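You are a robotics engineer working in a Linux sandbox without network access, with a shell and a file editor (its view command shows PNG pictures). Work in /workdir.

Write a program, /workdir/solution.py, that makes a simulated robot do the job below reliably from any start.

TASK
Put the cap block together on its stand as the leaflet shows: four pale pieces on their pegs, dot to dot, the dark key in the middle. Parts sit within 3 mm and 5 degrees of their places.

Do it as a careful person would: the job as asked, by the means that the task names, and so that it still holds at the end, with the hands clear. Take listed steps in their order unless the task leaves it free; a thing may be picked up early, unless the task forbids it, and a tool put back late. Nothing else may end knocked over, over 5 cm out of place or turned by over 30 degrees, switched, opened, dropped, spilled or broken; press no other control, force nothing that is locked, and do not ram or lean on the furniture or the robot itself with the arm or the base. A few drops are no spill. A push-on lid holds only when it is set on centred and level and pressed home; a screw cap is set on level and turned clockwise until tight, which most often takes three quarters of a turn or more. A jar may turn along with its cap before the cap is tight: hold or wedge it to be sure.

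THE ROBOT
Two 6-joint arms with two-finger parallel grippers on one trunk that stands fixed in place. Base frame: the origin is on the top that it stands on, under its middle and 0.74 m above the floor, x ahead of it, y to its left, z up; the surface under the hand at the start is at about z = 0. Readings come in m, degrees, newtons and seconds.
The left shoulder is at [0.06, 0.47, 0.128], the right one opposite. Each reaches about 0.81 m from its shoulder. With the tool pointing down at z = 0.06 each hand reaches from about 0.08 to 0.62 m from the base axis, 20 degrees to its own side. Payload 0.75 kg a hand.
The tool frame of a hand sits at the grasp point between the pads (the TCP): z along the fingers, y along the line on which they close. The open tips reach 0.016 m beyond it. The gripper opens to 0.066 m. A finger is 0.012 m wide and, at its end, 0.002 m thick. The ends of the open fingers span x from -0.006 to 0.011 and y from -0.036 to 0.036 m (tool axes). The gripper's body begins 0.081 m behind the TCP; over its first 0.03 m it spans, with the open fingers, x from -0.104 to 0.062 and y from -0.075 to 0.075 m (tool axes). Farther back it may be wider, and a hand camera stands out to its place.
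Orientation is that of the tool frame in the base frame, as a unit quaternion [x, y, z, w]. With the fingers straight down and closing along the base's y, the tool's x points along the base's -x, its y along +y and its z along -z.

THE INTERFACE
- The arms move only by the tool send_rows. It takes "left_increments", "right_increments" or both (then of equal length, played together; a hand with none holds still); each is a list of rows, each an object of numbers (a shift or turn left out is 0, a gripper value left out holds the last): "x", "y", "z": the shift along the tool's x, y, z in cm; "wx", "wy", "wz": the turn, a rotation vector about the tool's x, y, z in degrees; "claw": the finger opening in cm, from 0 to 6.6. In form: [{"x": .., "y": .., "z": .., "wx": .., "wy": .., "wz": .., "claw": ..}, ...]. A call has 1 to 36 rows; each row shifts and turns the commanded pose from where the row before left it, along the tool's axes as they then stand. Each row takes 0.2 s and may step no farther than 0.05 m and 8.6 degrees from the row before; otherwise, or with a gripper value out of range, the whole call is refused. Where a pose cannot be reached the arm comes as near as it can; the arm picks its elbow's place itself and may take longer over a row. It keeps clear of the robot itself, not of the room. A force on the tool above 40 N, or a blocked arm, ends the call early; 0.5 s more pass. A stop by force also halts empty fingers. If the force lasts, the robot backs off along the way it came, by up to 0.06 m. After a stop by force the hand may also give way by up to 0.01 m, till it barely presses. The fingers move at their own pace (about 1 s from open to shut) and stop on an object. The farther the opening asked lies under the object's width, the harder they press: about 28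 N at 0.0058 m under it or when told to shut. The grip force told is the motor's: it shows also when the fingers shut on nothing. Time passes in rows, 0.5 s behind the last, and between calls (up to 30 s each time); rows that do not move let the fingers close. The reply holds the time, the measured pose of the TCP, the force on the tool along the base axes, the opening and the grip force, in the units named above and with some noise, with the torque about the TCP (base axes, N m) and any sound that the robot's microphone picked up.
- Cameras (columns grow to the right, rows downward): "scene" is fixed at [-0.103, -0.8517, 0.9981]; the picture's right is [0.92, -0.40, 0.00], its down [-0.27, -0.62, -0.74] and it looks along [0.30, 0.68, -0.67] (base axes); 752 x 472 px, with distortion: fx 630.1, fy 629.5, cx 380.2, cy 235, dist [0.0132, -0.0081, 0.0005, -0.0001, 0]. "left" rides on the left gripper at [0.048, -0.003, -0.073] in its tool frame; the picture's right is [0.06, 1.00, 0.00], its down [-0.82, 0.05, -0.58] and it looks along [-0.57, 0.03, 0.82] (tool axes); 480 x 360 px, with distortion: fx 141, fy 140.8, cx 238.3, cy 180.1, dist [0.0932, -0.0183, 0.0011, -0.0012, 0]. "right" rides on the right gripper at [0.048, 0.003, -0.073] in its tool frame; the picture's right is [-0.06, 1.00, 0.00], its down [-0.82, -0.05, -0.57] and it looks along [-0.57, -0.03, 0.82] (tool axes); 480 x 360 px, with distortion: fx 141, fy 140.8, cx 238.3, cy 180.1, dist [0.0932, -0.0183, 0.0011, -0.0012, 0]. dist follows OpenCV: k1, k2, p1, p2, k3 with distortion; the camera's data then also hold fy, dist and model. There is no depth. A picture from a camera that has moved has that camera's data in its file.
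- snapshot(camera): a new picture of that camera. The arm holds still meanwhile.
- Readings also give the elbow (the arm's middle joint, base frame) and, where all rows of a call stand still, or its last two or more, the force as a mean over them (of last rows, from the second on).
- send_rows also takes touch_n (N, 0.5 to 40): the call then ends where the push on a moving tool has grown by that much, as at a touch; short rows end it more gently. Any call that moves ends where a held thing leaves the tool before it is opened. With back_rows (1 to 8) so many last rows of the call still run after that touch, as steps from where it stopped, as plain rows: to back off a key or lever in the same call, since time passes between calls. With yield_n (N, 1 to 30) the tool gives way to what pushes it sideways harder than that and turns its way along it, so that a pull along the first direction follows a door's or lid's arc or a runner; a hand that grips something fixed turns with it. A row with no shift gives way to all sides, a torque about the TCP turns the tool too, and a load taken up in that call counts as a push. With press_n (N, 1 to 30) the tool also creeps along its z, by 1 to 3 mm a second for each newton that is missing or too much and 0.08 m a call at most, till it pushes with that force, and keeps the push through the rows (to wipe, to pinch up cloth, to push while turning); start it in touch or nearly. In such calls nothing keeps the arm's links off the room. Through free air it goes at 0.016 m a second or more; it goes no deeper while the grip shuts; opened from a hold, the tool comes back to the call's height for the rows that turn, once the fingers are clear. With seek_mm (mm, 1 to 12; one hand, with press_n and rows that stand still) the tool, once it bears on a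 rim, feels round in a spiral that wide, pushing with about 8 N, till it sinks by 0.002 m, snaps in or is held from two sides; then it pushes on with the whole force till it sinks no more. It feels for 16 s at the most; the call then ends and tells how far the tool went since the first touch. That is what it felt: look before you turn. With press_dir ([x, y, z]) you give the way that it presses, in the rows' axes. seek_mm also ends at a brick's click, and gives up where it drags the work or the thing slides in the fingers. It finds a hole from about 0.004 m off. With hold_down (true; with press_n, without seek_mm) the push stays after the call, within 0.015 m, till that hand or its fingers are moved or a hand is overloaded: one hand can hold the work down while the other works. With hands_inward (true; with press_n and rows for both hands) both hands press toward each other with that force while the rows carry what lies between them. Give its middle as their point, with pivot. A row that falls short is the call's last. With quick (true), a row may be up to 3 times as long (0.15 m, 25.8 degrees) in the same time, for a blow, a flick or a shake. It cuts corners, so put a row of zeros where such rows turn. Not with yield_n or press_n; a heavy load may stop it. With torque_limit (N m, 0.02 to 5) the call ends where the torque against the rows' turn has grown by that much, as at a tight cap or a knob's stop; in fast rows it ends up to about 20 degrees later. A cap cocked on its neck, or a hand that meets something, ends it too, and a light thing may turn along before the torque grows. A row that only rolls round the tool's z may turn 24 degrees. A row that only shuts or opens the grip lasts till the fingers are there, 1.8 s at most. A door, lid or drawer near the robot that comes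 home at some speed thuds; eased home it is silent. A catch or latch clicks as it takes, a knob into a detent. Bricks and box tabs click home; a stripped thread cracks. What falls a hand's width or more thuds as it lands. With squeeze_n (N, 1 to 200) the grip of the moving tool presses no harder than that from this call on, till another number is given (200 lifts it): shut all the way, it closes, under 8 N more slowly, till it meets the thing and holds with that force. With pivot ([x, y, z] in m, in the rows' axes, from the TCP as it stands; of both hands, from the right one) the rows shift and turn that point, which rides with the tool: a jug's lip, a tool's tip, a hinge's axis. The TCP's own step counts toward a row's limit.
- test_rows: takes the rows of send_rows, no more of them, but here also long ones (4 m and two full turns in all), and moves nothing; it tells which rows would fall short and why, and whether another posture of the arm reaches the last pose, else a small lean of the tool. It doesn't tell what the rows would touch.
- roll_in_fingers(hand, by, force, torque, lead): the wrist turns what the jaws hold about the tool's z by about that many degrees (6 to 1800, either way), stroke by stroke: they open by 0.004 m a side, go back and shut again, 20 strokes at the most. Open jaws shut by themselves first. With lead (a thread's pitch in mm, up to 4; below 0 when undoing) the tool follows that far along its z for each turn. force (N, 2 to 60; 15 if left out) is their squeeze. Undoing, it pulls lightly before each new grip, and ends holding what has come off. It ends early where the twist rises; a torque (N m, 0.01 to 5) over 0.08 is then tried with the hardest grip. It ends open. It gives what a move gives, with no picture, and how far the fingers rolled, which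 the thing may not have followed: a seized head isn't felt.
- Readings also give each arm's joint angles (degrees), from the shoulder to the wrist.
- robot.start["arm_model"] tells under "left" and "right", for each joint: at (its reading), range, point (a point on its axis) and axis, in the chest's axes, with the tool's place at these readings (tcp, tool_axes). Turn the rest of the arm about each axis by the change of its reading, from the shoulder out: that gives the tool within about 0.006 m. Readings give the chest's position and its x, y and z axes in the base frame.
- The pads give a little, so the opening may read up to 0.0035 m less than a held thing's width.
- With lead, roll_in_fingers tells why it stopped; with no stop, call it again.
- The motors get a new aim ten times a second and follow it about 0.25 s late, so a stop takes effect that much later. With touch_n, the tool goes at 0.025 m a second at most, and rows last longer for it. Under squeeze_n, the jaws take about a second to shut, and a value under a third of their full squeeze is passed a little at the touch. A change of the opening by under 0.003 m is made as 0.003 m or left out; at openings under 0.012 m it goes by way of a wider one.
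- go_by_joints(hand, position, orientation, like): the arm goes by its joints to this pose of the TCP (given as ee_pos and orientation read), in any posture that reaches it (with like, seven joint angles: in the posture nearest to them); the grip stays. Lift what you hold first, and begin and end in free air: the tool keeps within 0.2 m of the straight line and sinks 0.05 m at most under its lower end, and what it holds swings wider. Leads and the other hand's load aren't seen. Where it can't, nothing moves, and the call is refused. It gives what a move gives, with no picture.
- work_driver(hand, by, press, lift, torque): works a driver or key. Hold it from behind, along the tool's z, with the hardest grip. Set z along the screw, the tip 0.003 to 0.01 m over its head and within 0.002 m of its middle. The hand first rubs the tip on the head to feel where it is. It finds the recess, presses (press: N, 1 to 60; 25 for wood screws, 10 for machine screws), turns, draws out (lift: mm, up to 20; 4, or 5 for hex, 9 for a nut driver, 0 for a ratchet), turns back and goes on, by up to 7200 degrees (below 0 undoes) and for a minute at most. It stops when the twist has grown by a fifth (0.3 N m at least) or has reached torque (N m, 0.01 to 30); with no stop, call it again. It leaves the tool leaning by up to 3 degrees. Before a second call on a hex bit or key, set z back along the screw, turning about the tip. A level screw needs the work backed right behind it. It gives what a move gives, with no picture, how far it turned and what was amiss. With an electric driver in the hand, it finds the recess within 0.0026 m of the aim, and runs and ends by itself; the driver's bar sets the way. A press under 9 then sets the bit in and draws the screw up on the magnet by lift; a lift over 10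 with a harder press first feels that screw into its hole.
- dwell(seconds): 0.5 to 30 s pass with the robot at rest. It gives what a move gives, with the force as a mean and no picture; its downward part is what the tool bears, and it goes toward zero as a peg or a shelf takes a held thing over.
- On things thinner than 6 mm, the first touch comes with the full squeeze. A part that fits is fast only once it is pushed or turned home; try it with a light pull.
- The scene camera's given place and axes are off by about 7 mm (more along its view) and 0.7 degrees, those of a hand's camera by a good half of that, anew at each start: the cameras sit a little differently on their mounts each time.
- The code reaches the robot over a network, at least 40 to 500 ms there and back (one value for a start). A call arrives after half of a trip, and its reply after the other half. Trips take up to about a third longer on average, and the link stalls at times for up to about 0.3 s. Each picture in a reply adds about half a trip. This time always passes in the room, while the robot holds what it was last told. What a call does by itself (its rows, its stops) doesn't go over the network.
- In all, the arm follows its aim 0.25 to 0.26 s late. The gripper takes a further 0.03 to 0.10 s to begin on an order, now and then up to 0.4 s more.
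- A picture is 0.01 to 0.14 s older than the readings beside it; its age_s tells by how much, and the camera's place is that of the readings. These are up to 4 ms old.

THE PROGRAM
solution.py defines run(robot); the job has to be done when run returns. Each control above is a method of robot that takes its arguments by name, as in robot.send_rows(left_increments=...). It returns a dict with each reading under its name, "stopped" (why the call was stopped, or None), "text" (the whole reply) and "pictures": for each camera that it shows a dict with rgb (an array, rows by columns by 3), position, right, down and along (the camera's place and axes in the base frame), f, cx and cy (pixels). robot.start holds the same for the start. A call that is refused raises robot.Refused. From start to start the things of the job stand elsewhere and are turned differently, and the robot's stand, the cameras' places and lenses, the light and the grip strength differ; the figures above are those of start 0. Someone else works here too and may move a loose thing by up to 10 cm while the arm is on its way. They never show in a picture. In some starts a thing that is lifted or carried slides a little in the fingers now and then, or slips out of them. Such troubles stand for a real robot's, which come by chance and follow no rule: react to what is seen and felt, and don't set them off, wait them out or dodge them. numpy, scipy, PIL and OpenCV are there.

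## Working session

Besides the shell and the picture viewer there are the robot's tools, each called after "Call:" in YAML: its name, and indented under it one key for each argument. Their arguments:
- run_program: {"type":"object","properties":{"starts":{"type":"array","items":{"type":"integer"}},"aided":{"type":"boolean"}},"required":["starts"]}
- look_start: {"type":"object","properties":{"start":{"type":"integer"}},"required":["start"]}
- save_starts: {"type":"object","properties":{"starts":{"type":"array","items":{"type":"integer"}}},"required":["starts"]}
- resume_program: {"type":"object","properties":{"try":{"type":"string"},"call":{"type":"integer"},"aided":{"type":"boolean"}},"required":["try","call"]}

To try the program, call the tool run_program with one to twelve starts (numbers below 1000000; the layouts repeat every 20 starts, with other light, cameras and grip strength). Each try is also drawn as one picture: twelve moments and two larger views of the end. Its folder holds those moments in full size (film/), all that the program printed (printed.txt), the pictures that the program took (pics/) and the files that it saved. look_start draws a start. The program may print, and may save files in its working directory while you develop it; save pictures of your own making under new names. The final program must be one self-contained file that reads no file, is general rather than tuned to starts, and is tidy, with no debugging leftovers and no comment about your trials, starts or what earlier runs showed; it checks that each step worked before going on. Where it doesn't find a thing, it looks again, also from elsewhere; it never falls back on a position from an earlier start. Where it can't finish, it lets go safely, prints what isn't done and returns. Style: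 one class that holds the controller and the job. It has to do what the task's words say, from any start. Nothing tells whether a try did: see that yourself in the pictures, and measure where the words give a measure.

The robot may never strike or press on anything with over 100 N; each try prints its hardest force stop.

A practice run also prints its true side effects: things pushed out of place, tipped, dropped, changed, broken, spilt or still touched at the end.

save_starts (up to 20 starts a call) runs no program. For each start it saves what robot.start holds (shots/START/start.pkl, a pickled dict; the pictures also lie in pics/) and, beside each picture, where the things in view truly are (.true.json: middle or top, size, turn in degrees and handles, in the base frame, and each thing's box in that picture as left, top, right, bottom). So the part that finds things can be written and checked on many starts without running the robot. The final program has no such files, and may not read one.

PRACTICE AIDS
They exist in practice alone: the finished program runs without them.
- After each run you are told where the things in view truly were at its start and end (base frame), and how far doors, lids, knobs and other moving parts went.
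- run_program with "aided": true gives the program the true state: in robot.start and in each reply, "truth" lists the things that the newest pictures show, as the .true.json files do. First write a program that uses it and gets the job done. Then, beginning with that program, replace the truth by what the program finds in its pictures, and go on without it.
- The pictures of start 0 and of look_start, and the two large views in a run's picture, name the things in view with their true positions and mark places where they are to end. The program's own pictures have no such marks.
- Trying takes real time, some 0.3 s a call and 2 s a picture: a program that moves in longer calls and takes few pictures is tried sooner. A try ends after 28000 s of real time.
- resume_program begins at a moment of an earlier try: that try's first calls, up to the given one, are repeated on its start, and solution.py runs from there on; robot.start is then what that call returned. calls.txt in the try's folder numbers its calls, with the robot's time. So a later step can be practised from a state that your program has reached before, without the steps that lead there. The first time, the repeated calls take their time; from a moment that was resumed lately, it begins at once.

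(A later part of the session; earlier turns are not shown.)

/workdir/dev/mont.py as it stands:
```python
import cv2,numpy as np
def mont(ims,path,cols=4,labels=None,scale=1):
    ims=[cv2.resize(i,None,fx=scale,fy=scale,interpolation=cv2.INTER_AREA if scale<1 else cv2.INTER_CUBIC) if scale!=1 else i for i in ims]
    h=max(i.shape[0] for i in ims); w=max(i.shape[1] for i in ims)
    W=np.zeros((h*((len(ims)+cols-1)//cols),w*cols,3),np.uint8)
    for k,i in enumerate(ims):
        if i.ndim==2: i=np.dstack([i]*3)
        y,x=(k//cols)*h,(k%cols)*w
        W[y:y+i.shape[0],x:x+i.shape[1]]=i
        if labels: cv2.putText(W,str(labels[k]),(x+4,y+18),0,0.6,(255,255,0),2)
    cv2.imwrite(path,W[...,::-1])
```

```bash
cd /workdir; cat src/c_motion.py
```

```text
    # ---- Moving -----------------------------------------------------------------------------

    def solve(self, hand, tool):
        """The joint readings at which the tool truly has this pose."""
        return arm_joints(hand, invert(self.where(hand + " base")) @ tool) - self.value[hand]

    def tool_at(self, hand, joints):
        return self.where(hand + " base") @ arm_frames(hand, joints + self.value[hand])[0]

    def take_reply(self, hand, reply):
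        self.reply = reply
        joints = arm_joints(hand, self.read_tool(hand))
        self.loosen(hand, np.eye(6) * (0.06 * DEG) ** 2 * np.abs(joints - self.joints[hand]).max())
        self.joints[hand] = joints

    def command_joints(self, hand, joints):
        """Sends the arm to these joint readings outright, which also makes its commanded pose known."""
        self.sag[hand] = SAG
        self.heading[hand] = np.clip((joints - self.joints[hand]) / DEG, -1, 1)
        self.command[hand] = tool = arm_frames(hand, joints + SAG)[0]
        self.take_reply(hand, self.robot.go_by_joints(
            hand=hand, position=tool[:3, 3].tolist(), orientation=Rotation.from_matrix(tool[:3, :3]).as_quat().tolist(),
            like=np.insert(joints / DEG, 2, 0).tolist()))

    def send(self, hand, rows, **options):
        """Plays rows; tells whether they ran to their end."""
        for first in range(0, len(rows), 36):
            self.take_reply(hand, self.robot.send_rows(**{hand + "_increments": rows[first:first + 36]}, **options))
            if self.reply["stopped"]:
                self.command_joints(hand, self.joints[hand])
                return False
        return True

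    def path(self, hand, stops, stride=0.025):
        """Joint readings from stop to stop, easing in and out of each."""
        result = []
        for start, end in zip(stops, stops[1:]):
            length, angle = gap(arm_frames(hand, start)[0], arm_frames(hand, end)[0])
            count = int(max(length / stride, max(angle, np.abs(end - start).max()) / (3.5 * stride))) + 1
            result += [start + (end - start) * (1 - np.cos(np.pi * i / count)) / 2 for i in range(1, count + 1)]
        return result

    def drive(self, hand, stops, stride=0.025, touching=False):
        """Moves through these joint readings, making up for each joint's sag and friction."""
        rows, last = [], self.joints[hand]
        for joints in self.path(hand, [last] + stops, stride):
            self.heading[hand] = np.clip(self.heading[hand] + (joints - last) / (0.06 * DEG), -1, 1)
            command = arm_frames(hand, joints + self.sag[hand] + self.heading[hand] * FRICTION)[0]
            rows += rows_between(self.command[hand], command)
            self.command[hand], last = command, joints
        if not self.send(hand, rows + [{}] * 2):
            return False
        if not touching:
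            lag = arm_joints(hand, self.command[hand]) - self.joints[hand] - self.heading[hand] * FRICTION
            self.sag[hand] = np.clip(0.3 * self.sag[hand] + 0.7 * lag, SAG - DEG, SAG + DEG)
        return True

    def slide_to(self, hand, tool, touching=False):
        """A short, slow, straight move of the tool."""
        here = self.where(hand)
        count = int(gap(here, tool)[0] / 0.04) + 1
        stops = [self.solve(hand, shift(*(here - tool)[:3, 3] * i / count) @ tool) for i in reversed(range(count))]
        return self.drive(hand, stops, 0.008, touching)

    def settle(self, hand, tool, tolerance):
        """Corrects the tool's pose until it is within tolerance; height and angles matter less."""
        for _ in range(4):
            here = self.where(hand)
            miss = (here - tool)[:3, 3] * (1, 1, 0.4)
            if max(np.linalg.norm(miss), 0.07 * gap(here, tool)[1]) < tolerance:
                return True
            if not self.slide_to(hand, tool):
                break
        return False

    def set_fingers(self, hand, opening):
        self.send(hand, [{"claw": 100 * opening}, {}, {}])

    # ---- Planning ---------------------------------------------------------------------------

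    def obstacles(self, ignoring=None):
        """Solids in the way, each with the pose that takes points into its frame."""
        mast = solid(np.r_[ring(0.055, 0.055), ring(0.055, 0.055, 0.1), ring(0.05, 0.05, 0.6) - (0.15, 0, 0)])
        result = [(pose(), mast)]
        if "stand" in self.value:
            top = self.shapes["stand"].corners
            stand = solid(np.r_[top, top - (0, 0, STAND_TOP), ring(0.085, 0.065, PEG_TOP)])
            result.append((invert(self.where("stand")), stand))
        return result + [(invert(self.where(name)), self.shapes[name].planes) for name in self.known()
                         if name not in ("stand", ignoring) and self.parent[name] not in SIDE]

    def clearance(self, points, obstacles, floor=0.0):
        return min([points[:, 2].min() - floor]
                   + [distance(planes, apply(inward, points)).min() for inward, planes in obstacles])

    def raised(self, hand, joints, height):
        """Joint readings for the same tool pose at a greater height, drawn in as far as the reach needs."""
        tool = self.tool_at(hand, joints)
        inward = unit((self.pivot(hand + " base") - tool[:3, 3]) * (1, 1, 0))
        for pull in np.arange(0, 0.3, 0.015):
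            result = self.solve(hand, shift(*pull * inward[:2], max(height - tool[2, 3], 0)) @ tool)
            if reachable(result):
                return result
        return joints

    def route(self, hand, end):
        """The lowest clear way to these joint readings, as a list of stops; None if there is none."""
        start, load, obstacles = self.joints[hand], self.held(hand), self.obstacles()
        floor = 0.0 if len(self.known()) == len(THINGS) and not self.doubted else HEIGHT
        points = np.r_[finger_points(self.opening(hand)), self.body]
        if load:
            points = np.r_[points, apply(self.value[load], self.shapes[load].skin)]

        def room(path):
            return min(self.clearance(apply(self.tool_at(hand, joints), points), obstacles, floor) for joints in path)

        lowest = max(self.tool_at(hand, joints)[2, 3] for joints in (start, end))
        for margin, rise in product((0.025, 0.015), np.arange(0, 0.2, 0.02)):
            up, over = (self.raised(hand, joints, lowest + rise) for joints in (start, end))
            if (room(self.path(hand, [up, over], 0.02)) > margin
                    and room(self.path(hand, [start, up], 0.02)) > min(room([start]) - 0.004, margin)
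                    and room(self.path(hand, [over, end], 0.02)) > min(room([end]) - 0.004, margin)):
                return [up, over, end]
        return None

    def travel(self, hand, tool):
        """Takes the tool through free air to this pose, with the other arm out of the way."""
        if self.working not in (None, hand):
            self.park(self.working)
        self.working = hand
        stops = self.route(hand, self.solve(hand, tool))
        return stops is not None and self.drive(hand, stops)

    def parking(self, hand):
        return self.solve(hand, pose(DOWN, (0.28, 0.47 * SIDE[hand], 0.3)))

    def park(self, hand):
        stops = self.route(hand, self.parking(hand))
        if not (stops and self.drive(hand, stops)):
            self.drive(hand, [self.raised(hand, self.joints[hand], 0.3), self.parking(hand)])
        self.working = None

    def look_at(self, hand, point, reach, lean=10, tilt=0, roll=0):
        """Takes a picture of a point from about this far; returns the things that it confirms."""
        offset = np.asarray(point) - self.pivot(hand + " base")
        for more in range(0, 45, 5):
            axes = (turn(z=np.arctan2(offset[1], offset[0])) @ turn(y=-(lean + more) * DEG)
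                    @ turn(x=tilt * DEG) @ DOWN @ turn(z=roll * DEG))
            tool = pose(axes, point) @ shift(-0.03, 0, 0.073 - reach)
            if reachable(self.solve(hand, tool)) and self.travel(hand, tool):
                return self.observe(hand)
        return set()

    def hover(self, name, place, tool):
        """The tool drawn back from a grip until its tips are above the piece."""
        top = apply(place, self.shapes[name].corners)[:, 2].max()
        return tool @ shift(z=(top + 0.028 - apply(tool, (0, 0, 0.016))[2]) / tool[2, 2])

    def release_height(self, name, grip):
        """How far above its place a piece is let go: the fingers can't follow the key into its slot."""
        return max(HEIGHT + 0.002 - apply(grip, finger_points(OPEN))[:, 2].min(), 0) if name == "key" else 0.0

    def rate(self, hand, name, grip, place, obstacles):
        """How well a hand can take or leave a piece at a place (None: in the block); -inf if it can't."""
        lift = (0, 0, 0.03)
        if place is None:
            lift = np.subtract(STAGING[name], (0, 0, self.release_height(name, grip)))
            place = self.where("stand") @ shift(z=self.release_height(name, grip))
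        tool = place @ grip
        if tool[2, 2] > -0.5:
            return -np.inf
        hover = self.hover(name, place, tool)
        joints = [self.solve(hand, stop) for stop in (tool, hover, shift(*lift) @ tool)]
        if not all(map(reachable, joints)) or np.ptp(joints, axis=0).max() > 60 * DEG:
            return -np.inf
        points = np.r_[finger_points(OPEN), self.body]
        room = min([self.clearance(apply(tool + (hover - tool) * share, points), obstacles) for share in (0, 0.3, 0.6)]
                   + [distance(self.shapes[name].planes, apply(grip, self.body)).min()])
        if room < 0.001:
            return -np.inf
        stretch = max(45 - min(stop[2] for stop in joints) / DEG, 0)
        return 150 * min(room, 0.014) - np.arccos(-tool[2, 2]) - (stretch / 20) ** 2 - 0.05 * abs(joints[0][5])

    def options(self, name, place, among=None):
        """Ratings of the hands and grips that suit a piece at a place, best first."""
        obstacles, grips = self.obstacles(name), self.shapes[name].grips
        ratings = [(self.rate(hand, name, grips[index][0], place, obstacles) - grips[index][1], (hand, index))
                   for hand, index in among or product(SIDE, range(len(grips)))]
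        return {option: rating for rating, option in sorted(ratings, reverse=True) if rating > -np.inf}

    def free_spots(self, name):
        """Upright poses on the table with room all round, nearest to the stand first."""
        shape, obstacles, stand = self.shapes[name], self.obstacles(name), self.where("stand")[:3, 3]
        grid = product(np.arange(0.1, stand[0] + 0.06, 0.04), np.arange(-0.32, 0.33, 0.04))
        for (x, y), yaw in product(sorted(grid, key=lambda xy: np.hypot(*(xy - stand[:2]))), range(0, 360, 45)):
            spot = pose(turn(z=yaw * DEG), (x, y, shape.centre[2])) @ shift(*-shape.centre)
            if self.clearance(apply(spot, shape.skin), obstacles, -1) > 0.035:
                yield spot

    def plan(self, name):
        """The hand, grip and goal for a piece's next move; the goal is a spot on the table if no grip does it all."""
        takes, puts = self.options(name, self.where(name)), self.options(name, None)
        choices = [(takes[option] + puts[option], option, None) for option in takes if option in puts]
        if takes and puts and not choices:
            for spot in self.free_spots(name):
                leaves = self.options(name, spot, list(takes)[:16])
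                retakes = leaves and self.options(name, spot, list(puts)[:8])
                if retakes:
                    onward = max(retakes[option] + puts[option] for option in retakes)
                    choices.append(max((takes[o] + leaves[o] + onward, o, spot) for o in leaves))
                if len(choices) >= 25:
                    break
        if not choices:
            return None
        _, (hand, index), spot = max(choices, key=lambda choice: choice[0])
        return SimpleNamespace(hand=hand, grip=self.shapes[name].grips[index][0], spot=spot)
```

```bash
cd /workdir; cat src/d_job.py; cat dev/dbg.py
```

```text
    # ---- The job ----------------------------------------------------------------------------

    def middle(self, name):
        return apply(self.where(name), self.shapes[name].centre)

    def nearer_hand(self, point):
        return "left" if point[1] > 0 else "right"

    def misfit(self, name):
        """How far any corner of a piece is from its place in the block."""
        corners = self.shapes[name].skin
        return np.linalg.norm(apply(invert(self.where("stand")) @ self.where(name), corners) - corners, axis=1).max()

    def find(self, name):
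        """Sweeps the table with the hands' cameras until a thing is seen."""
        last = self.middle(name) if name in self.value else np.array([0.3, 0.0, 0.0])
        if name in self.value:
            self.doubted.add(name)
        points = [np.array((x, y, 0.05)) for x, y in product((0.1, 0.24, 0.38, 0.5), (-0.3, -0.1, 0.1, 0.3))]
        points.sort(key=lambda point: np.linalg.norm(point - last))
        if name not in self.value:
            points.sort(key=lambda point: self.nearer_hand(point) != self.working)
        for (reach, roll), point in product(((0.27, 0), (0.22, 90)), [last] + points):
            if name in self.look_at(self.nearer_hand(point), point, reach, 0, 0, roll):
                return
        raise RuntimeError(f"the {name} is not to be seen")

    def survey(self):
        """Finds everything, and calibrates each arm by looking at the stand from several sides."""
        for hand in sorted(SIDE, key=lambda hand: -abs(self.reply[hand + "_ee_pos"][1])):
            self.set_fingers(hand, OPEN)
            self.command_joints(hand, self.parking(hand))
        self.observe("scene")
        if "stand" not in self.value:
            self.find("stand")
        for hand in SIDE:
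            views = ((0.25, 10, 0, 0), (0.22, 20, 25, 75), (0.22, 5, 0, 140), (0.22, 40, 0, 0), (0.22, 20, -25, -75))
            if sum("stand" in self.look_at(hand, self.middle("stand"), *view) for view in views) < 3:
                raise RuntimeError(f"the {hand} hand's camera doesn't show the stand")
        for name in PIECES:
            if name not in self.value:
                self.find(name)

    def still_holds(self, hand, name):
        """Whether the piece is still between the fingers; if not, the hand is opened."""
        if self.opening(hand) > 0.04 and self.reply[hand + "_grasp_force"] > 5:
            return True
        self.attach(name, None)
        self.doubted.add(name)
        self.set_fingers(hand, OPEN)
        return False

    def lift(self, hand, name):
        """Lifts a gripped piece, easing it away first from anything that it stands close to."""
        tool, obstacles = self.where(hand), self.obstacles(name)
        points = np.r_[apply(self.where(name), self.shapes[name].skin), apply(tool, finger_points(self.opening(hand)))]
        aside = max(np.r_[np.zeros((1, 3)), ring(0.012, 0.012, count=12)],
                    key=lambda step: min(self.clearance(points + step, obstacles, -1), 0.008))
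        if aside.any() and self.parent[name] == hand and self.middle(name)[2] < STAND_TOP + 0.02:
            tool = shift(*aside) @ tool
            self.slide_to(hand, shift(z=0.006) @ tool, touching=True)
        self.slide_to(hand, shift(z=0.03) @ tool)

    def pick(self, name, plan):
        """Comes down over a piece in stages, looking at each, then grips and lifts it."""
        hand, expected = plan.hand, self.where(name)
        hover = self.hover(name, expected, expected @ plan.grip)
        if not self.travel(hand, hover):
            return False
        for share in (0.75, 0.4, 0.0, None):
            seen = name in self.observe(hand)
            length, angle = gap(self.where(name) @ plan.grip, expected @ plan.grip)
            if not seen or length > 0.012 or angle > 8 * DEG:
                self.slide_to(hand, hover)
                if not seen:
                    self.doubted.add(name)
                return False
            if share is not None:
                tool = self.where(name) @ plan.grip
                tool = tool + (self.hover(name, self.where(name), tool) - tool) * share
                self.settle(hand, tool, 0.002)
                if gap(self.where(hand), tool)[0] > 0.006:
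                    self.slide_to(hand, hover)
                    return False
        self.set_fingers(hand, 0)
        self.attach(name, hand)
        self.loosen(name, spread(2, 2))
        if self.still_holds(hand, name):
            self.observe(hand)
            self.lift(hand, name)
        if self.parent[name] == hand and self.still_holds(hand, name):
            self.observe(hand)
            return True
        self.slide_to(hand, hover)
        return False

    def tool_for(self, name, place):
        """The tool pose that brings the held piece to a place."""
        return place @ invert(self.value[name])

    def in_block(self, name):
        """Where the foot of a piece is, in the stand's frame."""
        foot = self.shapes[name].centre * (1, 1, 0)
        return apply(invert(self.where("stand")) @ self.where(name), foot) - foot

    def align(self, hand, name, offset, tolerance):
        """Holds a piece at an offset from its place in the block, checked by pictures."""
        for _ in range(3):
            self.settle(hand, self.tool_for(name, self.where("stand") @ offset), tolerance)
            if not self.still_holds(hand, name):
                return False
            if name in self.observe(hand):
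                miss = (self.where(hand) - self.tool_for(name, self.where("stand") @ offset))[:3, 3]
                if np.linalg.norm(miss * (1, 1, 0.4)) < 1.5 * tolerance:
                    break
        return True

    def press_to(self, hand, name, offset):
        """Moves a held piece toward an offset from its place, in touch or not; returns the height it gets to."""
        self.slide_to(hand, self.tool_for(name, self.where("stand") @ offset), touching=True)
        return self.in_block(name)[2]

    def feel_in(self, hand, name):
        """Rubs a piece round on whatever it bears on until it sinks; returns the height it gets to."""
        down = self.read_tool(hand)[2, :3] * -1
        if self.send(hand, [{}] * 3, press_n=8, seek_mm=4, press_dir=down.tolist()):
            self.command_joints(hand, self.joints[hand])
        return self.in_block(name)[2]

    def insert(self, hand, name):
        """Brings a held piece from its staging place onto its pegs, or into its slot."""
        outward = unit(np.array(STAGING[name]) * (1, 1, 0))
        mouth = HEIGHT if name == "key" else PEG_TOP
        for _ in range(5):
            above, near, within = (shift(*out * outward[:2], mouth + up)
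                                   for out, up in ((0.005, 0.015), (0.001, 0.006), (0.0005, -0.009)))
            if not (self.align(hand, name, above, 0.002) and self.align(hand, name, near, 0.0012)):
                return False
            height, end = self.press_to(hand, name, within), self.release_height(name, invert(self.value[name]))
            if height > mouth - 0.003:
                self.observe(hand)
                height = self.feel_in(hand, name)
            for push in (0.001, 0.005, 0.01, 0.016):
                if end + 0.0015 < height < mouth - 0.003:
                    height = self.press_to(hand, name, shift(z=end - push))
            if not self.still_holds(hand, name):
                return False
            self.observe(hand)
            if self.in_block(name)[2] < end + 0.0025:
                return True
            self.press_to(hand, name, shift(z=mouth + 0.015))
        return False

    def let_go(self, hand, name, parent):
        """Opens the hand and draws it back from the piece."""
        self.drive(hand, [self.joints[hand]], touching=True)
        self.attach(name, parent)
        tool, place = self.where(hand), self.where(name)
        self.set_fingers(hand, OPEN)
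        if parent is None:
            self.assume(name, None, pose(turn(z=turn_vector(place)[2]), place[:3, 3] * (1, 1, 0)),
                        spread(np.array([0.02, 0.02, 2]), np.array([2, 2, 0.1])))
        else:
            self.loosen(name, spread(1, 1))
            if name == "key":
                self.assume(name, "stand", pose(), spread(1, np.array([1, 1, 3])))
        self.slide_to(hand, self.hover(name, place, tool))
        self.observe(hand)

    def set_on_table(self, hand, name, spot):
        if not (self.travel(hand, self.tool_for(name, shift(z=0.03) @ spot)) and self.still_holds(hand, name)):
            return
        self.observe(hand)
        self.settle(hand, self.tool_for(name, shift(z=0.008) @ spot), 0.002)
        self.slide_to(hand, self.tool_for(name, shift(z=-0.004) @ spot), touching=True)
        self.let_go(hand, name, None)

    def install(self, name):
        for _ in range(8):
            if name in self.doubted:
                self.find(name)
            if self.misfit(name) < 0.0028:
                return
            plan = self.plan(name)
            if plan is None:
                raise RuntimeError(f"no grip reaches the {name}")
            hand = plan.hand
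            if not self.pick(name, plan):
                continue
            if plan.spot is not None:
                self.set_on_table(hand, name, plan.spot)
                continue
            self.travel(hand, self.tool_for(name, self.where("stand") @ shift(*STAGING[name])))
            if not self.still_holds(hand, name):
                continue
            self.observe(hand)
            if self.insert(hand, name):
                self.let_go(hand, name, "stand")
            elif self.held(hand):
                raise RuntimeError(f"the {name} doesn't go in")
        raise RuntimeError(f"the {name} doesn't get into its place")

    def run(self):
        try:
            self.survey()
            for name in PIECES:
                self.install(name)
            self.park(self.working)
        except RuntimeError as trouble:
            print(f"Not done: {trouble}.")


def run(robot):
    CapBlockJob(robot).run()


# ================= development logging =================
import pickle, time, traceback
np.set_printoptions(precision=2, suppress=True, linewidth=220)
_LOG = []
def _wrap(method, post=None, pre=None):
    orig = getattr(CapBlockJob, method)
    def f(self, *a, **k):
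        if pre: pre(self, *a, **k)
        r = orig(self, *a, **k)
        if post: post(self, r, *a, **k)
        return r
    setattr(CapBlockJob, method, f)
def _rel(self, n):
    R = invert(self.where('stand')) @ self.where(n)
    return f"{n} blk {self.in_block(n)*1000} {turn_vector(R)/DEG}"
def _drive(self, r, hand, stops, stride=0.025, touching=False):
    T = self.tool_at(hand, stops[-1]); H = self.where(hand); n = self.held(hand)
    _LOG.append(dict(kind='drive', hand=hand, goal=stops[-1], q=self.joints[hand], cmd=arm_joints(hand, self.command[hand]), heading=self.heading[hand].copy(), touching=touching, load=n, stride=stride))
    print(f"  #{self._n} t{self.reply['time_s']:.0f} drive {hand[0]} {'T' if touching else ' '} at {H[:3,3]*1000} miss {(H-T)[:3,3]*1000} {turn_vector(H@invert(T))/DEG} F{np.array(self.reply[hand+'_wrist_force']).round()}", '' if r else 'STOPPED', _rel(self, n) if n and self.misfit(n) < 0.13 else '')
def _reply(self, r, hand, reply):
    self._n += 1
    if reply['stopped']: print('  STOP', reply['stopped'][:110])
    for l in reply['text'].split('\n'):
        if not l.startswith(('left', 'right', 'chest', 'time_s', 'stopped')): print('  TEXT', l[:200])
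    for k in reply:
        if 'sound' in k or 'heard' in k: print('  SOUND', reply[k])
def _view_pre(self, camera):
    self._n += 1; self._pre = dict(kind='view', n=self._n, camera=camera, belief=self.belief(), doubted=set(self.doubted), joints=dict(self.joints), mount=self.mount, reply={k: v for k, v in self.reply.items() if k != 'pictures'}); self._m = None
def _fitw(self, r, view, names, tries):
    if self._m is None: self._m = r
def _obs(self, r, camera):
    self._pre['after'] = self.belief(); self._pre['doubted_after'] = set(self.doubted); _LOG.append(self._pre)
    n = self.held(camera) if camera in SIDE else None
    print(f" #{self._n} see {camera}", {k[:2]: f'{m.hits}/{m.tested}' for k, m in self._m.items() if m.tested}, sorted(k[:2] for k in r),
          (f"grip {invert(self.value[n])[:3,3]*1000} {turn_vector(invert(self.value[n])[:3,:3]@self._grip[:3,:3].T)/DEG} w{self.opening(camera)} " + (_rel(self, n) if self.misfit(n) < 0.13 else '')) if n else '')
def _plan(self, r, name):
    if r: self._grip = r.grip
    print('PLAN', name, self.middle(name)*1000, r and (r.hand, 'toolz', r.grip[:3, 2], 'toolx', r.grip[:3, 0], 'at', r.grip[:3, 3]*1000, r.spot is not None and (r.spot[:3, 3], turn_vector(r.spot)/DEG)))
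def _search(self, r, view, name):
    if r: print('  found', name, self.middle(name)*1000, turn_vector(self.where(name))/DEG)
def _refit(self, r, view, name):
    m = self.match(view, name, 3)
    print('  refit', name, r, m.hits, m.tested)
_wrap('drive', _drive); _wrap('take_reply', _reply); _wrap('take_view', pre=_view_pre); _wrap('fit_widely', _fitw); _wrap('observe', _obs)
_wrap('plan', _plan); _wrap('search', _search); _wrap('refit', _refit)
_wrap('set_fingers', lambda s, r, h, o: print(f"  #{s._n} fingers", h, o, s.opening(h), s.reply[h+'_grasp_force']))
_wrap('let_go', lambda s, r, h, n, p: print('LETGO', _rel(s, n), 'misfit', round(s.misfit(n)*1000, 2)))
_wrap('pick', lambda s, r, n, p: print('PICK', n, r))
_wrap('insert', lambda s, r, h, n: print('INSERT', n, r))
_wrap('feel_in', lambda s, r, h, n: print(f'  #{s._n} FEEL t', s.reply['time_s'], _rel(s, n)))
_wrap('find', pre=lambda s, n: print('FIND', n))
_wrap('route', lambda s, r, *a: r is None and print('  NO ROUTE'))
CapBlockJob._n = 0
def run(robot):
    job = CapBlockJob(robot); t = time.process_time()
    try:
        job.run()
    except Exception:
        print(traceback.format_exc())
    for n in PIECES:
        if n in job.value and 'stand' in job.value: print('END', _rel(job, n))
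    if 'stand' in job.value: print('END stand', job.where('stand')[:3, 3]*1000, turn_vector(job.where('stand'))/DEG, 'cpu', round(time.process_time()-t), 'calls', job._n)
    pickle.dump(_LOG, open('log.pkl', 'wb'))
```

```bash
cd /workdir; cat dev/off.py; cat dev/show.py; cat dev/t6.py; cat dev/ed.py; ls runs; ls runs/008*; cat shots/0/pics/*scene.true.json | head -c 2500
```

```text
import sys,time,pickle,json,os
src=''.join(open('/workdir/src/'+f).read() for f in sorted(os.listdir('/workdir/src')) if f.endswith('.py') and f[0] in 'abcd')
exec(compile(src,'sol','exec'))
from mont import mont
np.set_printoptions(precision=4,suppress=True,linewidth=200)
def truth_poses(things,shapes):
    out={};k=0
    for t in things:
        nm=t['name'].split()[0]
        if nm=='cap': continue
        if nm=='side': nm=['green side','black side'][k]; k+=1
        if nm=='block': nm='key'
        c=shapes[nm].centre*[1,1,0]
        out[nm]=pose(turn(z=(t['yaw']+90)*DEG),t['centre'][:2]+[0])@shift(*-c)
    return out
def err(job,nm,W):
    P=job.where(nm); c=job.shapes[nm].centre
    y=turn_vector(invert(W)@P)[2]/DEG
    if nm=='key': y=(y+90)%180-90
    return np.r_[(apply(P,c)-apply(W,c))*1000,y].round(1)
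def overlay(job,view,scale=1):
    im=cv2.resize(view.rgb.astype(np.uint8),None,fx=scale,fy=scale,interpolation=cv2.INTER_CUBIC)
    I=invert(job.where(view.camera+' camera'))
    for nm in job.known():
        for V in [job.shapes[nm].corners]+[m.corners for m,_,_ in job.visible_dots(view,nm)]:
            l=outline(view,apply(I@job.where(nm),V))
            if l: cv2.polylines(im,[np.int32(((l.pixels+0.5)*scale-0.5)*16)],True,(255,0,255) if nm not in job.doubted else (0,255,255),1,cv2.LINE_AA,4)
    cs,_=cv2.findContours(np.uint8(view.covered>0),cv2.RETR_LIST,cv2.CHAIN_APPROX_SIMPLE)
    cv2.polylines(im,[c*scale for c in cs],True,(0,120,0),1)
    return im
class Fake:
    def __init__(s,start): s.start=start; s.pic=None
    def snapshot(s,camera): return {'pictures':{camera:s.pic}}
def see(job,cam,pic,r=None):
    job.robot.pic=pic
    if r is not None: job.reply=r
    out=job.observe(cam)
    return out,job.take_view(cam)
import glob
def load_run(path):
    path=glob.glob('/workdir/runs/'+path+'*')[0] if not os.path.isdir(path) else path
    L=[e for e in pickle.load(open(path+'/log.pkl','rb')) if e['kind']=='view']
    files={c:sorted(glob.glob(f'{path}/pics/*_{c}.png'))[1:] for c in ('scene','left','right')}
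    for e in L: e['file']=files[e['camera']].pop(0)
    return {e['n']:e for e in L}
def picture(e):
    p=json.load(open(e['file'][:-3]+'json')); p['rgb']=cv2.imread(e['file'])[...,::-1].copy(); return p
_job=None
def job_at(e,after=False):
    global _job
    if _job is None: _job=CapBlockJob(Fake(pickle.load(open('/workdir/shots/0/start.pkl','rb'))))
    job=_job; job.restore(e['after'] if after else e['belief']); job.doubted=set(e['doubted_after'] if after else e['doubted']); job.joints=dict(e['joints']); job.mount=e['mount']; job.reply=e['reply']; job.robot.pic=picture(e)
    return job
def marks(job,view,scale=1,mask=None):
    base=view.rgb if mask is None else view.rgb*0.6+view.masks[mask][...,None]*[0,0,100]
    im=cv2.resize(np.clip(base,0,255).astype(np.uint8),None,fx=scale,fy=scale,interpolation=cv2.INTER_CUBIC)
    C=job.where(view.camera+' camera'); I=invert(C)
    for nm in job.known():
        sh=job.shapes[nm]; l=outline(view,apply(I@job.where(nm),job.traced(nm) if hasattr(job,'traced') else sh.corners))
        if not l: continue
        use=l.inside&job.in_sight(view,nm,apply(C,l.points),l.pixels,True)
        t,f=find_edges(view,view.masks[sh.paint],l.pixels,l.outward,3)
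        for p,u,a,b in zip(l.pixels,use,t,f):
            cv2.circle(im,tuple(np.int32(((p+.5)*scale-.5)*16)),16,(90,90,200) if not u else (255,0,0) if not b else (0,255,0) if abs(a)<1 else (255,255,0),-1,cv2.LINE_AA,4)
    return im
from off import *
R=load_run(sys.argv[1]); ims=[]; ns=list(map(int,sys.argv[2:])); sc=float(os.environ.get('S',1.3))
for n in ns:
    e=R[n]; job=job_at(e,not os.environ.get('RE'))
    if os.environ.get('RE'): print(n,job.observe(e['camera']))
    v=job.take_view(e['camera']); ims.append(marks(job,v,sc,os.environ.get('M')))
mont(ims,'../v/a.png',3 if len(ns)!=4 else 2,labels=ns)
from off import *
for s in (1,8):
    D=pickle.load(open(f'../runs/004_start{s}/log.pkl','rb')); L=D['log']
    st=pickle.load(open(f'../shots/{s}/start.pkl','rb')); job=CapBlockJob(Fake(st)); tr=truth_poses(D['truth'],job.shapes)
    job.search0=job.search
    for i,e in enumerate(L):
        if i==0: job.search=job.search0
        elif len(job.known())<6 and i%4: job.search=lambda v,n:False
        else: job.search=job.search0
        ok,v=see(job,e.get('h') or 'scene',e['pic'],e.get('r'))
    pickle.dump((job.belief(),job.mount),open(f'belief{s}.pkl','wb'))
    W=job.where('key'); 
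    if abs(turn_vector(invert(W)@tr['key'])[2])>1.5: W=W@pose(turn(z=np.pi))
    b=job.belief(); dots={}
    for i,e in enumerate(L[1:],1):
        job.restore(b); job.robot.pic=e['pic']; job.reply=e['r']; v=job.take_view(e['h']); job.loosen(e['h'],np.eye(6)*(0.1*DEG)**2)
        b2=job.belief(); out=[]
        for flip in (0,1):
            job.restore(b2); job.assume('key',None,W@pose(turn(z=np.pi*flip)),spread(np.array([.02,.02,1]),np.array([1,1,.1])))
            m=job.fit(v,job.known())['key']
            if m.tested<20: break
            r=np.concatenate(m.misses); out.append((np.minimum(r**2,1).mean().round(3),m.hits,m.tested))
        if out:
            c=apply(invert(job.where('key')),job.where(e['h']+' camera')[:3,3])
            print(s,i,c.round(2),[tuple(map(float,o)) for o in out])
import re
class F:
    def __init__(s,p): s.p='/workdir/src/'+p if not p.startswith('/') else p; s.t=open(s.p).read()
    def __enter__(s): return s
    def __exit__(s,*a):
        if a[0] is None: open(s.p,'w').write(s.t)
    def rep(s,a,b):
        assert s.t.count(a)==1,(s.t.count(a),a); s.t=s.t.replace(a,b)
    def fn(s,name,new):
        m=re.search(r'^( *)def '+name+r'\(',s.t,re.M); assert m,name
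        ind=m.group(1); e=re.search(r'\n\n+(?= {0,%d}\S)'%len(ind),s.t[m.start():])
        end=m.start()+e.start() if e else len(s.t.rstrip('\n'))
        s.t=s.t[:m.start()]+new.strip('\n')+s.t[end:] if new else s.t[:m.start()]+s.t[end:].lstrip('\n')
002_start2
003_start0
004_start1
004_start8
005_start1
006_start0
007_start0
008_start0
calls.txt
film
film.png
log.pkl
pics
printed.txt
solution.py
{"time_s": 0.0, "things": [{"name": "brow piece", "centre": [0.185, 0.204, 0.044], "size": [0.049, 0.079, 0.087], "yaw": -63.0, "tilt": 0, "foot_top_z": [0.0, 0.087], "box": [292, 200, 330, 251]}, {"name": "nape piece", "centre": [0.223, -0.235, 0.043], "size": [0.049, 0.078, 0.086], "yaw": -3.0, "tilt": 0, "foot_top_z": [0.0, 0.086], "box": [392, 347, 426, 398]}, {"name": "side piece", "centre": [0.442, 0.098, 0.043], "size": [0.054, 0.183, 0.087], "yaw": 10.0, "tilt": 0, "foot_top_z": [0.0, 0.087], "box": [411, 198, 464, 257]}, {"name": "side piece", "centre": [0.379, 0.379, 0.043], "size": [0.054, 0.183, 0.087], "yaw": -37.0, "tilt": 0, "foot_top_z": [0.0, 0.087], "box": [340, 142, 371, 198]}, {"name": "block key", "centre": [0.496, 0.238, 0.044], "size": [0.049, 0.052, 0.088], "yaw": 10.0, "tilt": 0, "foot_top_z": [0.0, 0.088], "box": [414, 164, 440, 203]}, {"name": "cap block leaflet", "centre": [0.65, -0.102, 0.133], "size": [0.42, 0.193, 0.265], "yaw": -90.0, "tilt": 0, "foot_top_z": [0.0, 0.265], "box": [469, 117, 676, 353]}]}
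```

```bash
cd /workdir; cat runs/008*/printed.txt | cut -c1-230 | tail -130
```

```text
  #119 t303 drive l   at [342.11 199.73  75.15] miss [-1.84  1.84 -4.77] [0.36 0.6  0.14] F[ 0.  0. -5.]  
  refit nape True 23 29
 #120 see left {'st': '15/18', 'na': '23/29', 'gr': '180/183', 'bl': '15/15'} ['bl', 'gr', 'na', 'st'] grip [-0.99 50.66 49.99] [ 0.36 -0.08 -0.02] w0.0516 
PICK green side True
  #122 t314 drive l   at [338.13  96.41 138.02] miss [ 0.48  0.23 -1.8 ] [ 0.23 -0.2  -0.13] F[ 1. -1. -1.]  green side blk [ 0.65 22.43 38.2 ] [ 0.23 -0.2  -0.13]
 #123 see left {'st': '1/4', 'na': '68/68', 'gr': '113/114', 'bl': '50/52'} ['bl', 'gr', 'na'] grip [-1.13 50.69 49.9 ] [ 0.45 -0.22  0.  ] w0.0516 green side blk [ 0.09 22.68 38.17] [ 0.13  0.   -0.06]
  #124 t317 drive l   at [336.46  80.48 130.06] miss [-1.06  1.25  0.32] [ 0.14  0.15 -0.  ] F[-3.  5. -3.]  green side blk [-1.19  6.37 30.32] [ 0.14  0.15 -0.  ]
 #125 see left {'st': '1/4', 'na': '62/62', 'gr': '112/114', 'bl': '38/39'} ['bl', 'gr', 'na'] grip [-1.28 50.69 49.84] [ 0.57 -0.23 -0.03] w0.0516 green side blk [-1.21  6.45 30.26] [ 0.06  0.08 -0.02]
  #126 t320 drive l   at [338.19  74.77 122.09] miss [ 0.81 -0.47  1.41] [0.03 0.16 0.1 ] F[-4.  5. -3.]  green side blk [ 0.67  0.56 22.41] [0.03 0.16 0.1 ]
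 #127 see left {'st': '4/37', 'na': '56/59', 'gr': '103/111', 'bl': '30/31'} ['bl', 'gr', 'na'] grip [-1.24 50.68 49.88] [ 0.57 -0.27  0.02] w0.0516 green side blk [ 0.31  1.03 22.37] [ 0.06  0.16 -0.02]
  #128 t323 drive l T at [339.25  74.93 114.15] miss [1.82 0.21 8.44] [-0.32 -0.22  0.07] F[-1.  3. 16.]  green side blk [ 2.02  0.43 14.44] [-0.32 -0.22  0.07]
 #129 see left {'st': '3/38', 'br': '2/2', 'na': '46/46', 'gr': '96/103', 'bl': '22/22'} ['bl', 'gr', 'na'] grip [-1.23 50.64 49.87] [ 0.64 -0.49 -0.01] w0.0516 green side blk [ 1.33  0.86 14.23] [-0.5   0.    0.09]
  STOP stopped in row 3 (left hand): it sank and bears again, or is held from two sides; the commanded pose is now th
  TEXT the left tool went since the first touch: [-0.0001, 0.0002, -0.0147]
  #131 FEEL t 328.2 green side blk [ 1.37  1.38 -0.17] [-0.64 -0.15  0.03]
 #132 see left {'st': '8/45', 'br': '8/8', 'gr': '94/95', 'bl': '12/12'} ['gr'] grip [-1.21 50.71 49.83] [ 0.54 -0.63 -0.15] w0.0516 green side blk [ 0.95  1.09 -0.05] [-0.67 -0.06 -0.  ]
INSERT green side True
  #133 t331 drive l T at [338.83  75.38  99.45] miss [ 0.47 -0.52 -0.16] [-0.02  0.06  0.05] F[ 3. -3.  3.]  green side blk [ 1.37  0.55 -0.21] [-0.69  0.    0.05]
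  #134 fingers left 0.066 0.0656 0.0
  #135 t336 drive l   at [337.17  75.53 176.34] miss [-0.74 -0.08 -3.55] [ 0.14 -0.03 -0.12] F[ 1.  1. -2.]  
  refit brow True 15 19
 #136 see left {'st': '45/89', 'br': '15/19', 'na': '64/69', 'gr': '67/71', 'bl': '55/56'} ['bl', 'br', 'gr', 'na', 'st'] 
LETGO green side blk [ 0.99  1.34 -0.23] [-0.16  0.13 -0.36] misfit 2.24
PLAN black side [382.94 383.72  43.04] ('left', 'toolz', array([ 0.,  0., -1.]), 'toolx', array([-1.,  0.,  0.]), 'at', array([  0., -51.,  50.]), (array([0.19, 0.08, 0.  ]), array([ -0.,  -0., -90.])))
  #138 t353 drive l   at [383.47 383.23 134.26] miss [ 0.63 -0.88  4.24] [-0.19 -0.31  0.16] F[ 0. -0.  2.]  
  refit key True 63 74
 #139 see left {'bl': '124/124', 'ke': '62/74'} ['bl', 'ke'] 
  #140 t356 drive l   at [381.56 384.72 111.75] miss [-1.23  0.64  1.71] [-0.09 -0.07 -0.08] F[-0. -0.  2.]  
  refit key True 51 63
 #141 see left {'bl': '138/138', 'ke': '51/63'} ['bl', 'ke'] 
  #142 t359 drive l   at [384.2  384.33  81.38] miss [ 1.42  0.25 -0.66] [ 0.02 -0.05 -0.12] F[ 1. -0.  2.]  
  refit key True 31 49
 #143 see left {'bl': '150/152', 'ke': '31/49'} ['bl', 'ke'] 
  #144 t362 drive l   at [383.92 383.6   50.87] miss [ 1.16 -0.51  0.82] [-0.04 -0.03  0.2 ] F[1. 0. 2.]  
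 #145 see left {'bl': '179/179', 'ke': '1/8'} ['bl'] 
  #146 fingers left 0 0.0504 27.6
 #147 see left {'bl': '177/180', 'ke': '1/5'} ['bl'] grip [  0.22 -50.1   50.03] [-0.23 -0.2   0.21] w0.0504 
  #148 t368 drive l   at [383.38 384.72  77.13] miss [ 0.16  0.62 -2.5 ] [0.27 0.17 0.32] F[ 1. -0. -6.]  
  refit key True 25 42
 #149 see left {'bl': '176/180', 'ke': '25/42'} ['bl', 'ke'] grip [  0.23 -50.1   49.98] [-0.24 -0.11  0.21] w0.0504 
PICK black side True
  #151 t380 drive l   at [140.47  80.06  80.07] miss [-0.75  0.53  0.09] [ 0.14  0.3  -0.25] F[ 1. -2. -0.]  
 #152 see left {'st': '1/17', 'gr': '0/3', 'bl': '177/180'} ['bl'] grip [  0.2  -50.08  50.05] [-0.34 -0.12  0.23] w0.0504 
  #153 t383 drive l   at [140.65  79.01  57.66] miss [-0.58 -0.54 -0.4 ] [-0.15  0.18 -0.21] F[-0. -0. -1.]  
  #154 t385 drive l T at [141.05  79.56  49.99] miss [-0.18  0.01  3.93] [ 0.07 -0.19  0.07] F[-2.  3. 16.]  
  #155 t386 drive l T at [141.05  79.56  49.99] miss [0. 0. 0.] [0. 0. 0.] F[-0. -0.  8.]  
  #156 fingers left 0.066 0.066 0.0
  #157 t392 drive l   at [141.72  80.14 127.75] miss [ 0.46  0.51 -2.23] [ 0.44 -0.09  0.38] F[-0.  0. -2.]  
 #158 see left {'st': '11/41', 'gr': '30/35', 'bl': '126/126'} ['bl', 'gr'] 
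LETGO black side blk [-200.28  109.08  -49.77] [ -0.02   0.03 -90.04] misfit 281.2
PLAN black side [138.98  80.73  42.96] ('right', 'toolz', array([ 0.,  0., -1.]), 'toolx', array([ 1., -0.,  0.]), 'at', array([  0., -51.,  50.]), False)
  #159 t401 drive l   at [278.44 469.11 303.14] miss [-1.56 -0.89  3.14] [ 0.07 -1.23 -0.1 ] F[4. 0. 3.]  
  #160 t408 drive r   at [140.35  79.89 127.07] miss [ 1.06 -0.6  -2.87] [-0.6   0.2   0.27] F[ 0. -0.  1.]  
 #161 see right {'st': '10/46', 'br': '45/45', 'gr': '13/13', 'bl': '129/129'} ['bl', 'br'] 
  #162 t411 drive r   at [139.37  78.94 100.89] miss [ 0.05 -1.39 -9.07] [-1.05  0.28  0.03] F[ 1. 10.  0.]  
  #163 t413 drive r   at [140.56  82.21 109.3 ] miss [ 1.23  1.88 -0.66] [ 0.58 -0.36 -0.3 ] F[ 1.  6. -1.]  
  #164 t415 drive r   at [138.57  80.6  108.08] miss [-0.75  0.27 -1.88] [0.01 0.21 0.02] F[ 2.  6. -1.]  
 #165 see right {'st': '27/46', 'br': '27/27', 'gr': '11/11', 'bl': '142/143'} ['bl', 'br', 'st'] 
  #166 t418 drive r   at [138.67  77.17  79.03] miss [-0.84 -3.12 -2.94] [-0.8  -0.08  0.1 ] F[-0.  4.  1.]  
  #167 t419 drive r   at [139.45  80.43  83.41] miss [-0.07  0.14  1.43] [ 0.17 -0.08  0.08] F[-1. -5. -1.]  
 #168 see right {'st': '18/33', 'br': '8/9', 'gr': '7/7', 'bl': '154/154'} ['bl', 'st'] 
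  #169 t422 drive r   at [141.2   78.93  55.35] miss [ 1.62 -1.33  5.35] [ 0.45 -0.04 -0.  ] F[ 0. -0.  2.]  
  #170 t424 drive r   at [140.86  80.45  50.83] miss [1.28 0.2  0.83] [ 0.21  0.04 -0.16] F[-0. -7.  0.]  
 #171 see right {'st': '5/6', 'gr': '1/1', 'bl': '182/182'} ['bl'] 
  #172 fingers right 0 0.05 27.6
 #173 see right {'st': '3/6', 'gr': '1/1', 'bl': '180/182'} ['bl'] grip [ -0.07 -49.79  50.79] [-0.99  0.42  0.75] w0.05 
  #174 t430 drive r   at [138.22  80.85  75.96] miss [-1.54  0.46 -5.34] [-0.79  0.12 -0.29] F[ 1.  2. -5.]  
 #175 see right {'st': '22/30', 'br': '7/7', 'gr': '5/5', 'bl': '178/181'} ['bl', 'st'] grip [  0.2  -49.34  51.35] [-1.98  0.24  1.54] w0.0496 
PICK black side True
  #177 t440 drive r   at [339.83 -49.95 137.15] miss [ 0.37 -1.99 -4.03] [-0.56  0.03  0.06] F[ 5.  7. -2.]  black side blk [  0.34 -24.48  35.99] [-0.56  0.03  0.06]
 #178 see right {'na': '0/1', 'gr': '0/4', 'bl': '112/115'} ['bl'] grip [  0.2  -49.36  51.29] [-2.22  0.39  1.61] w0.0496 black side blk [  0.   -24.81  35.75] [-0.35 -0.04  0.04]
  #179 t444 drive r   at [338.24 -30.1  135.81] miss [-1.22  0.89  4.68] [ 0.42 -0.2   0.01] F[-1. -3. -3.]  black side blk [-1.03 -3.74 34.67] [ 0.42 -0.2   0.01]
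  #180 t445 drive r   at [339.76 -32.   131.67] miss [ 0.3  -1.    0.54] [ 0.06  0.02 -0.09] F[-0. -3. -2.]  black side blk [ 0.28 -5.95 30.54] [ 0.06  0.02 -0.09]
 #181 see right {'gr': '23/23', 'bl': '103/106'} ['bl', 'gr'] grip [  0.23 -49.38  51.25] [-2.39  0.42  1.68] w0.0496 black side blk [-0.31 -6.46 30.8 ] [ 0.16  0.08 -0.07]
  #182 t448 drive r   at [339.29 -27.32 123.44] miss [-0.2  -0.31  1.35] [ 0.06 -0.03  0.31] F[-4. -5. -3.]  black side blk [-0.17 -1.26 22.34] [ 0.06 -0.03  0.31]
 #183 see right {'st': '0/10', 'gr': '6/6', 'bl': '99/103'} ['bl'] grip [  0.23 -49.36  51.25] [-2.49  0.42  1.78] w0.0496 black side blk [-0.81 -1.51 22.23] [0.13 0.06 0.23]
  #184 t451 drive r T at [340.28 -26.56 105.68] miss [ 0.78 -0.07 -1.41] [-0.06 -0.15 -0.01] F[ 1.  1. -1.]  black side blk [ 0.92 -0.62  4.59] [-0.06 -0.15 -0.01]
  #185 t452 drive r T at [340.57 -26.02 102.4 ] miss [ 1.07 -0.03  2.31] [ 0.06 -0.26  0.02] F[ 1.  1. 11.]  black side blk [1.31 0.02 1.3 ] [ 0.06 -0.26  0.02]
 #186 see right {'st': '12/37', 'br': '1/7', 'bl': '87/93'} ['bl'] grip [  0.32 -49.23  51.38] [-2.69  0.4   1.93] w0.0496 black side blk [ 0.9  -0.48  0.81] [ 0.29 -0.18 -0.1 ]
INSERT black side True
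  #187 t455 drive r T at [340.77 -25.82 101.91] miss [ 0.43  0.78 -0.12] [ 0.08 -0.05 -0.04] F[-1. -2.  3.]  black side blk [1.38 0.37 0.68] [ 0.37 -0.23 -0.15]
  #188 fingers right 0.066 0.0656 0.1
  #189 t460 drive r   at [340.11 -21.43 182.24] miss [-0.78  1.19  1.62] [ 0.5  -0.18 -0.12] F[-4. -6. -2.]  
  refit brow False 9 19
  refit green side True 39 46
 #190 see right {'st': '13/50', 'br': '9/18', 'na': '14/14', 'gr': '39/46', 'bl': '73/74'} ['bl', 'gr'] 
LETGO black side blk [ 0.47 -0.02  0.09] [0.26 0.01 0.01] misfit 0.67
PLAN key [500.61 241.57  43.65] ('left', 'toolz', array([ 0.24,  0.  , -0.97]), 'toolx', array([-0.97,  0.  , -0.24]), 'at', array([ 0.,  0., 80.]), False)
  #192 t473 drive r   at [ 278.4  -469.96  306.33] miss [-1.6   0.04  6.33] [-0.09 -1.1   0.25] F[3. 1. 2.]  
  #193 t480 drive l   at [496.6  255.48 124.78] miss [-1.56  1.01 -6.05] [ 0.39  0.57 -0.5 ] F[ 8. -2. -0.]  
 #194 see left {'st': '0/6', 'na': '2/2', 'ke': '69/80'} ['ke'] 
  #195 t482 drive l   at [498.72 252.64 118.68] miss [-0.04  1.26  0.55] [0.16 0.11 0.1 ] F[0. 0. 3.]  
 #196 see left {'st': '0/6', 'ke': '71/83'} ['ke'] 
  #197 t485 drive l   at [501.57 246.79 100.46] miss [ 1.98 -0.23  0.12] [-0.35 -0.22  0.28] F[0. 1. 3.]  
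  refit key True 80 95
 #198 see left {'st': '0/4', 'ke': '80/95'} ['ke'] 
  #199 t488 drive l   at [500.7  242.24  77.3 ] miss [ 0.16  0.21 -2.7 ] [ 0.15  0.34 -0.19] F[-2.  1.  1.]  
  refit key True 89 113
 #200 see left {'st': '0/5', 'ke': '89/113'} ['ke'] 
  #201 fingers left 0 0.0484 27.8
  refit key True 86 114
 #202 see left {'ke': '86/114'} ['ke'] grip [ 0.73 -0.22 76.93] [0.16 0.41 0.55] w0.0484 
  #203 t494 drive l   at [500.05 240.75 101.91] miss [-0.5  -0.57 -4.95] [0.57 0.3  0.23] F[ 0.  1. -3.]  
 #204 see left {'ke': '98/114'} ['ke'] grip [ 0.7  -0.2  76.96] [0.16 0.16 0.39] w0.0484 
PICK key True
  #205 t503 drive l   at [339.33  22.72 234.23] miss [-0.51 -0.47 -1.88] [ 0.33  0.54 -0.04] F[  7. -10.   3.]  key blk [ -1.24  -0.02 107.45] [ 0.33  0.54 -0.04]
  refit green side True 37 44
 #206 see left {'st': '19/32', 'br': '10/10', 'na': '0/10', 'gr': '37/44', 'bl': '44/45', 'ke': '101/114'} ['bl', 'gr', 'ke', 'st'] grip [ 0.73 -0.27 76.98] [0.15 0.09 0.35] w0.0484 key blk [ -1.64   0.89 109.56] [0.23 0.45 0.07]
  #207 t506 drive l   at [339.93  23.02 229.  ] miss [ 0.05 -0.12 -0.14] [-0.12  0.08 -0.18] F[  5. -10.   3.]  key blk [ -0.06  -0.27 102.18] [-0.12  0.08 -0.18]
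 #208 see left {'st': '17/30', 'br': '10/10', 'na': '0/9', 'gr': '43/45', 'bl': '43/45', 'ke': '102/114'} ['bl', 'gr', 'ke', 'st'] grip [ 0.71 -0.29 76.96] [0.16 0.01 0.3 ] w0.0484 key blk [ -0.7    0.1  102.37] [ 0.01  0.16 -0.08
  #209 t509 drive l   at [339.74  23.98 219.34] miss [-0.13  0.84 -0.78] [ 0.01 -0.01 -0.04] F[  5. -10.   3.]  key blk [-0.12  0.85 92.54] [ 0.01 -0.01 -0.04]
 #210 see left {'st': '11/25', 'br': '10/10', 'gr': '41/45', 'bl': '44/47', 'ke': '102/114'} ['bl', 'gr', 'ke'] grip [ 0.67 -0.31 76.97] [ 0.22 -0.03  0.25] w0.0484 key blk [-0.83  0.98 92.8 ] [ 0.05  0.13 -0.02]
  #211 t512 drive l T at [339.97  22.62 207.02] miss [ 0.12 -0.49  1.9 ] [-0.02  0.   -0.23] F[ 5. -9.  3.]  key blk [ 0.12 -0.51 80.22] [-0.02  0.   -0.23]
  #212 t515 drive l T at [339.96  22.98 157.29] miss [ 0.08 -0.14  1.53] [-0.11  0.04 -0.07] F[ 4. -8. -0.]  key blk [ 0.03 -0.28 30.48] [-0.11  0.04 -0.07]
  refit key True 68 83
 #213 see left {'gr': '40/44', 'bl': '40/42', 'ke': '68/83'} ['bl', 'gr', 'ke'] grip [ 0.72 -0.31 76.96] [0.28 0.29 0.24] w0.0484 key blk [-0.1  -0.13 30.53] [ 0.01 -0.19 -0.16]
INSERT key True
  #214 t518 drive l T at [339.54  23.08 157.57] miss [-0.04  0.1   0.24] [-0.15 -0.07  0.11] F[ 2. -4. -2.]  key blk [-0.05 -0.22 30.77] [-0.13 -0.26 -0.05]
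  #215 fingers left 0.066 0.066 0.1
  #216 t523 drive l   at [327.63  23.62 210.29] miss [ 1.52  0.72 -1.13] [-0.   -0.02  0.04] F[-2.  4. -3.]  
 #217 see left {'st': '29/40', 'na': '10/10', 'gr': '52/54', 'bl': '49/50', 'ke': '44/48'} ['bl', 'gr', 'ke', 'st'] 
LETGO key blk [-1.8  -0.16  5.05] [-0.11 -0.62  0.15] misfit 5.99
PLAN key [337.42  23.35  98.54] None
Not done: no grip reaches the key.
END brow blk [-0.02 -0.18  0.62] [ 0.11 -0.07 -0.12]
END nape blk [ 0.41  0.44 -0.3 ] [0.16 0.12 0.23]
END green side blk [ 0.83  0.81 -0.08] [-0.4   0.4  -0.08]
END black side blk [ 0.26 -0.45  0.43] [ 0.2   0.43 -0.  ]
END key blk [-1.8  -0.16  5.05] [-0.11 -0.62  0.15]
END stand [339.3   23.44  49.83] [ 0.   -0.04  0.03] cpu 41 calls 217
```

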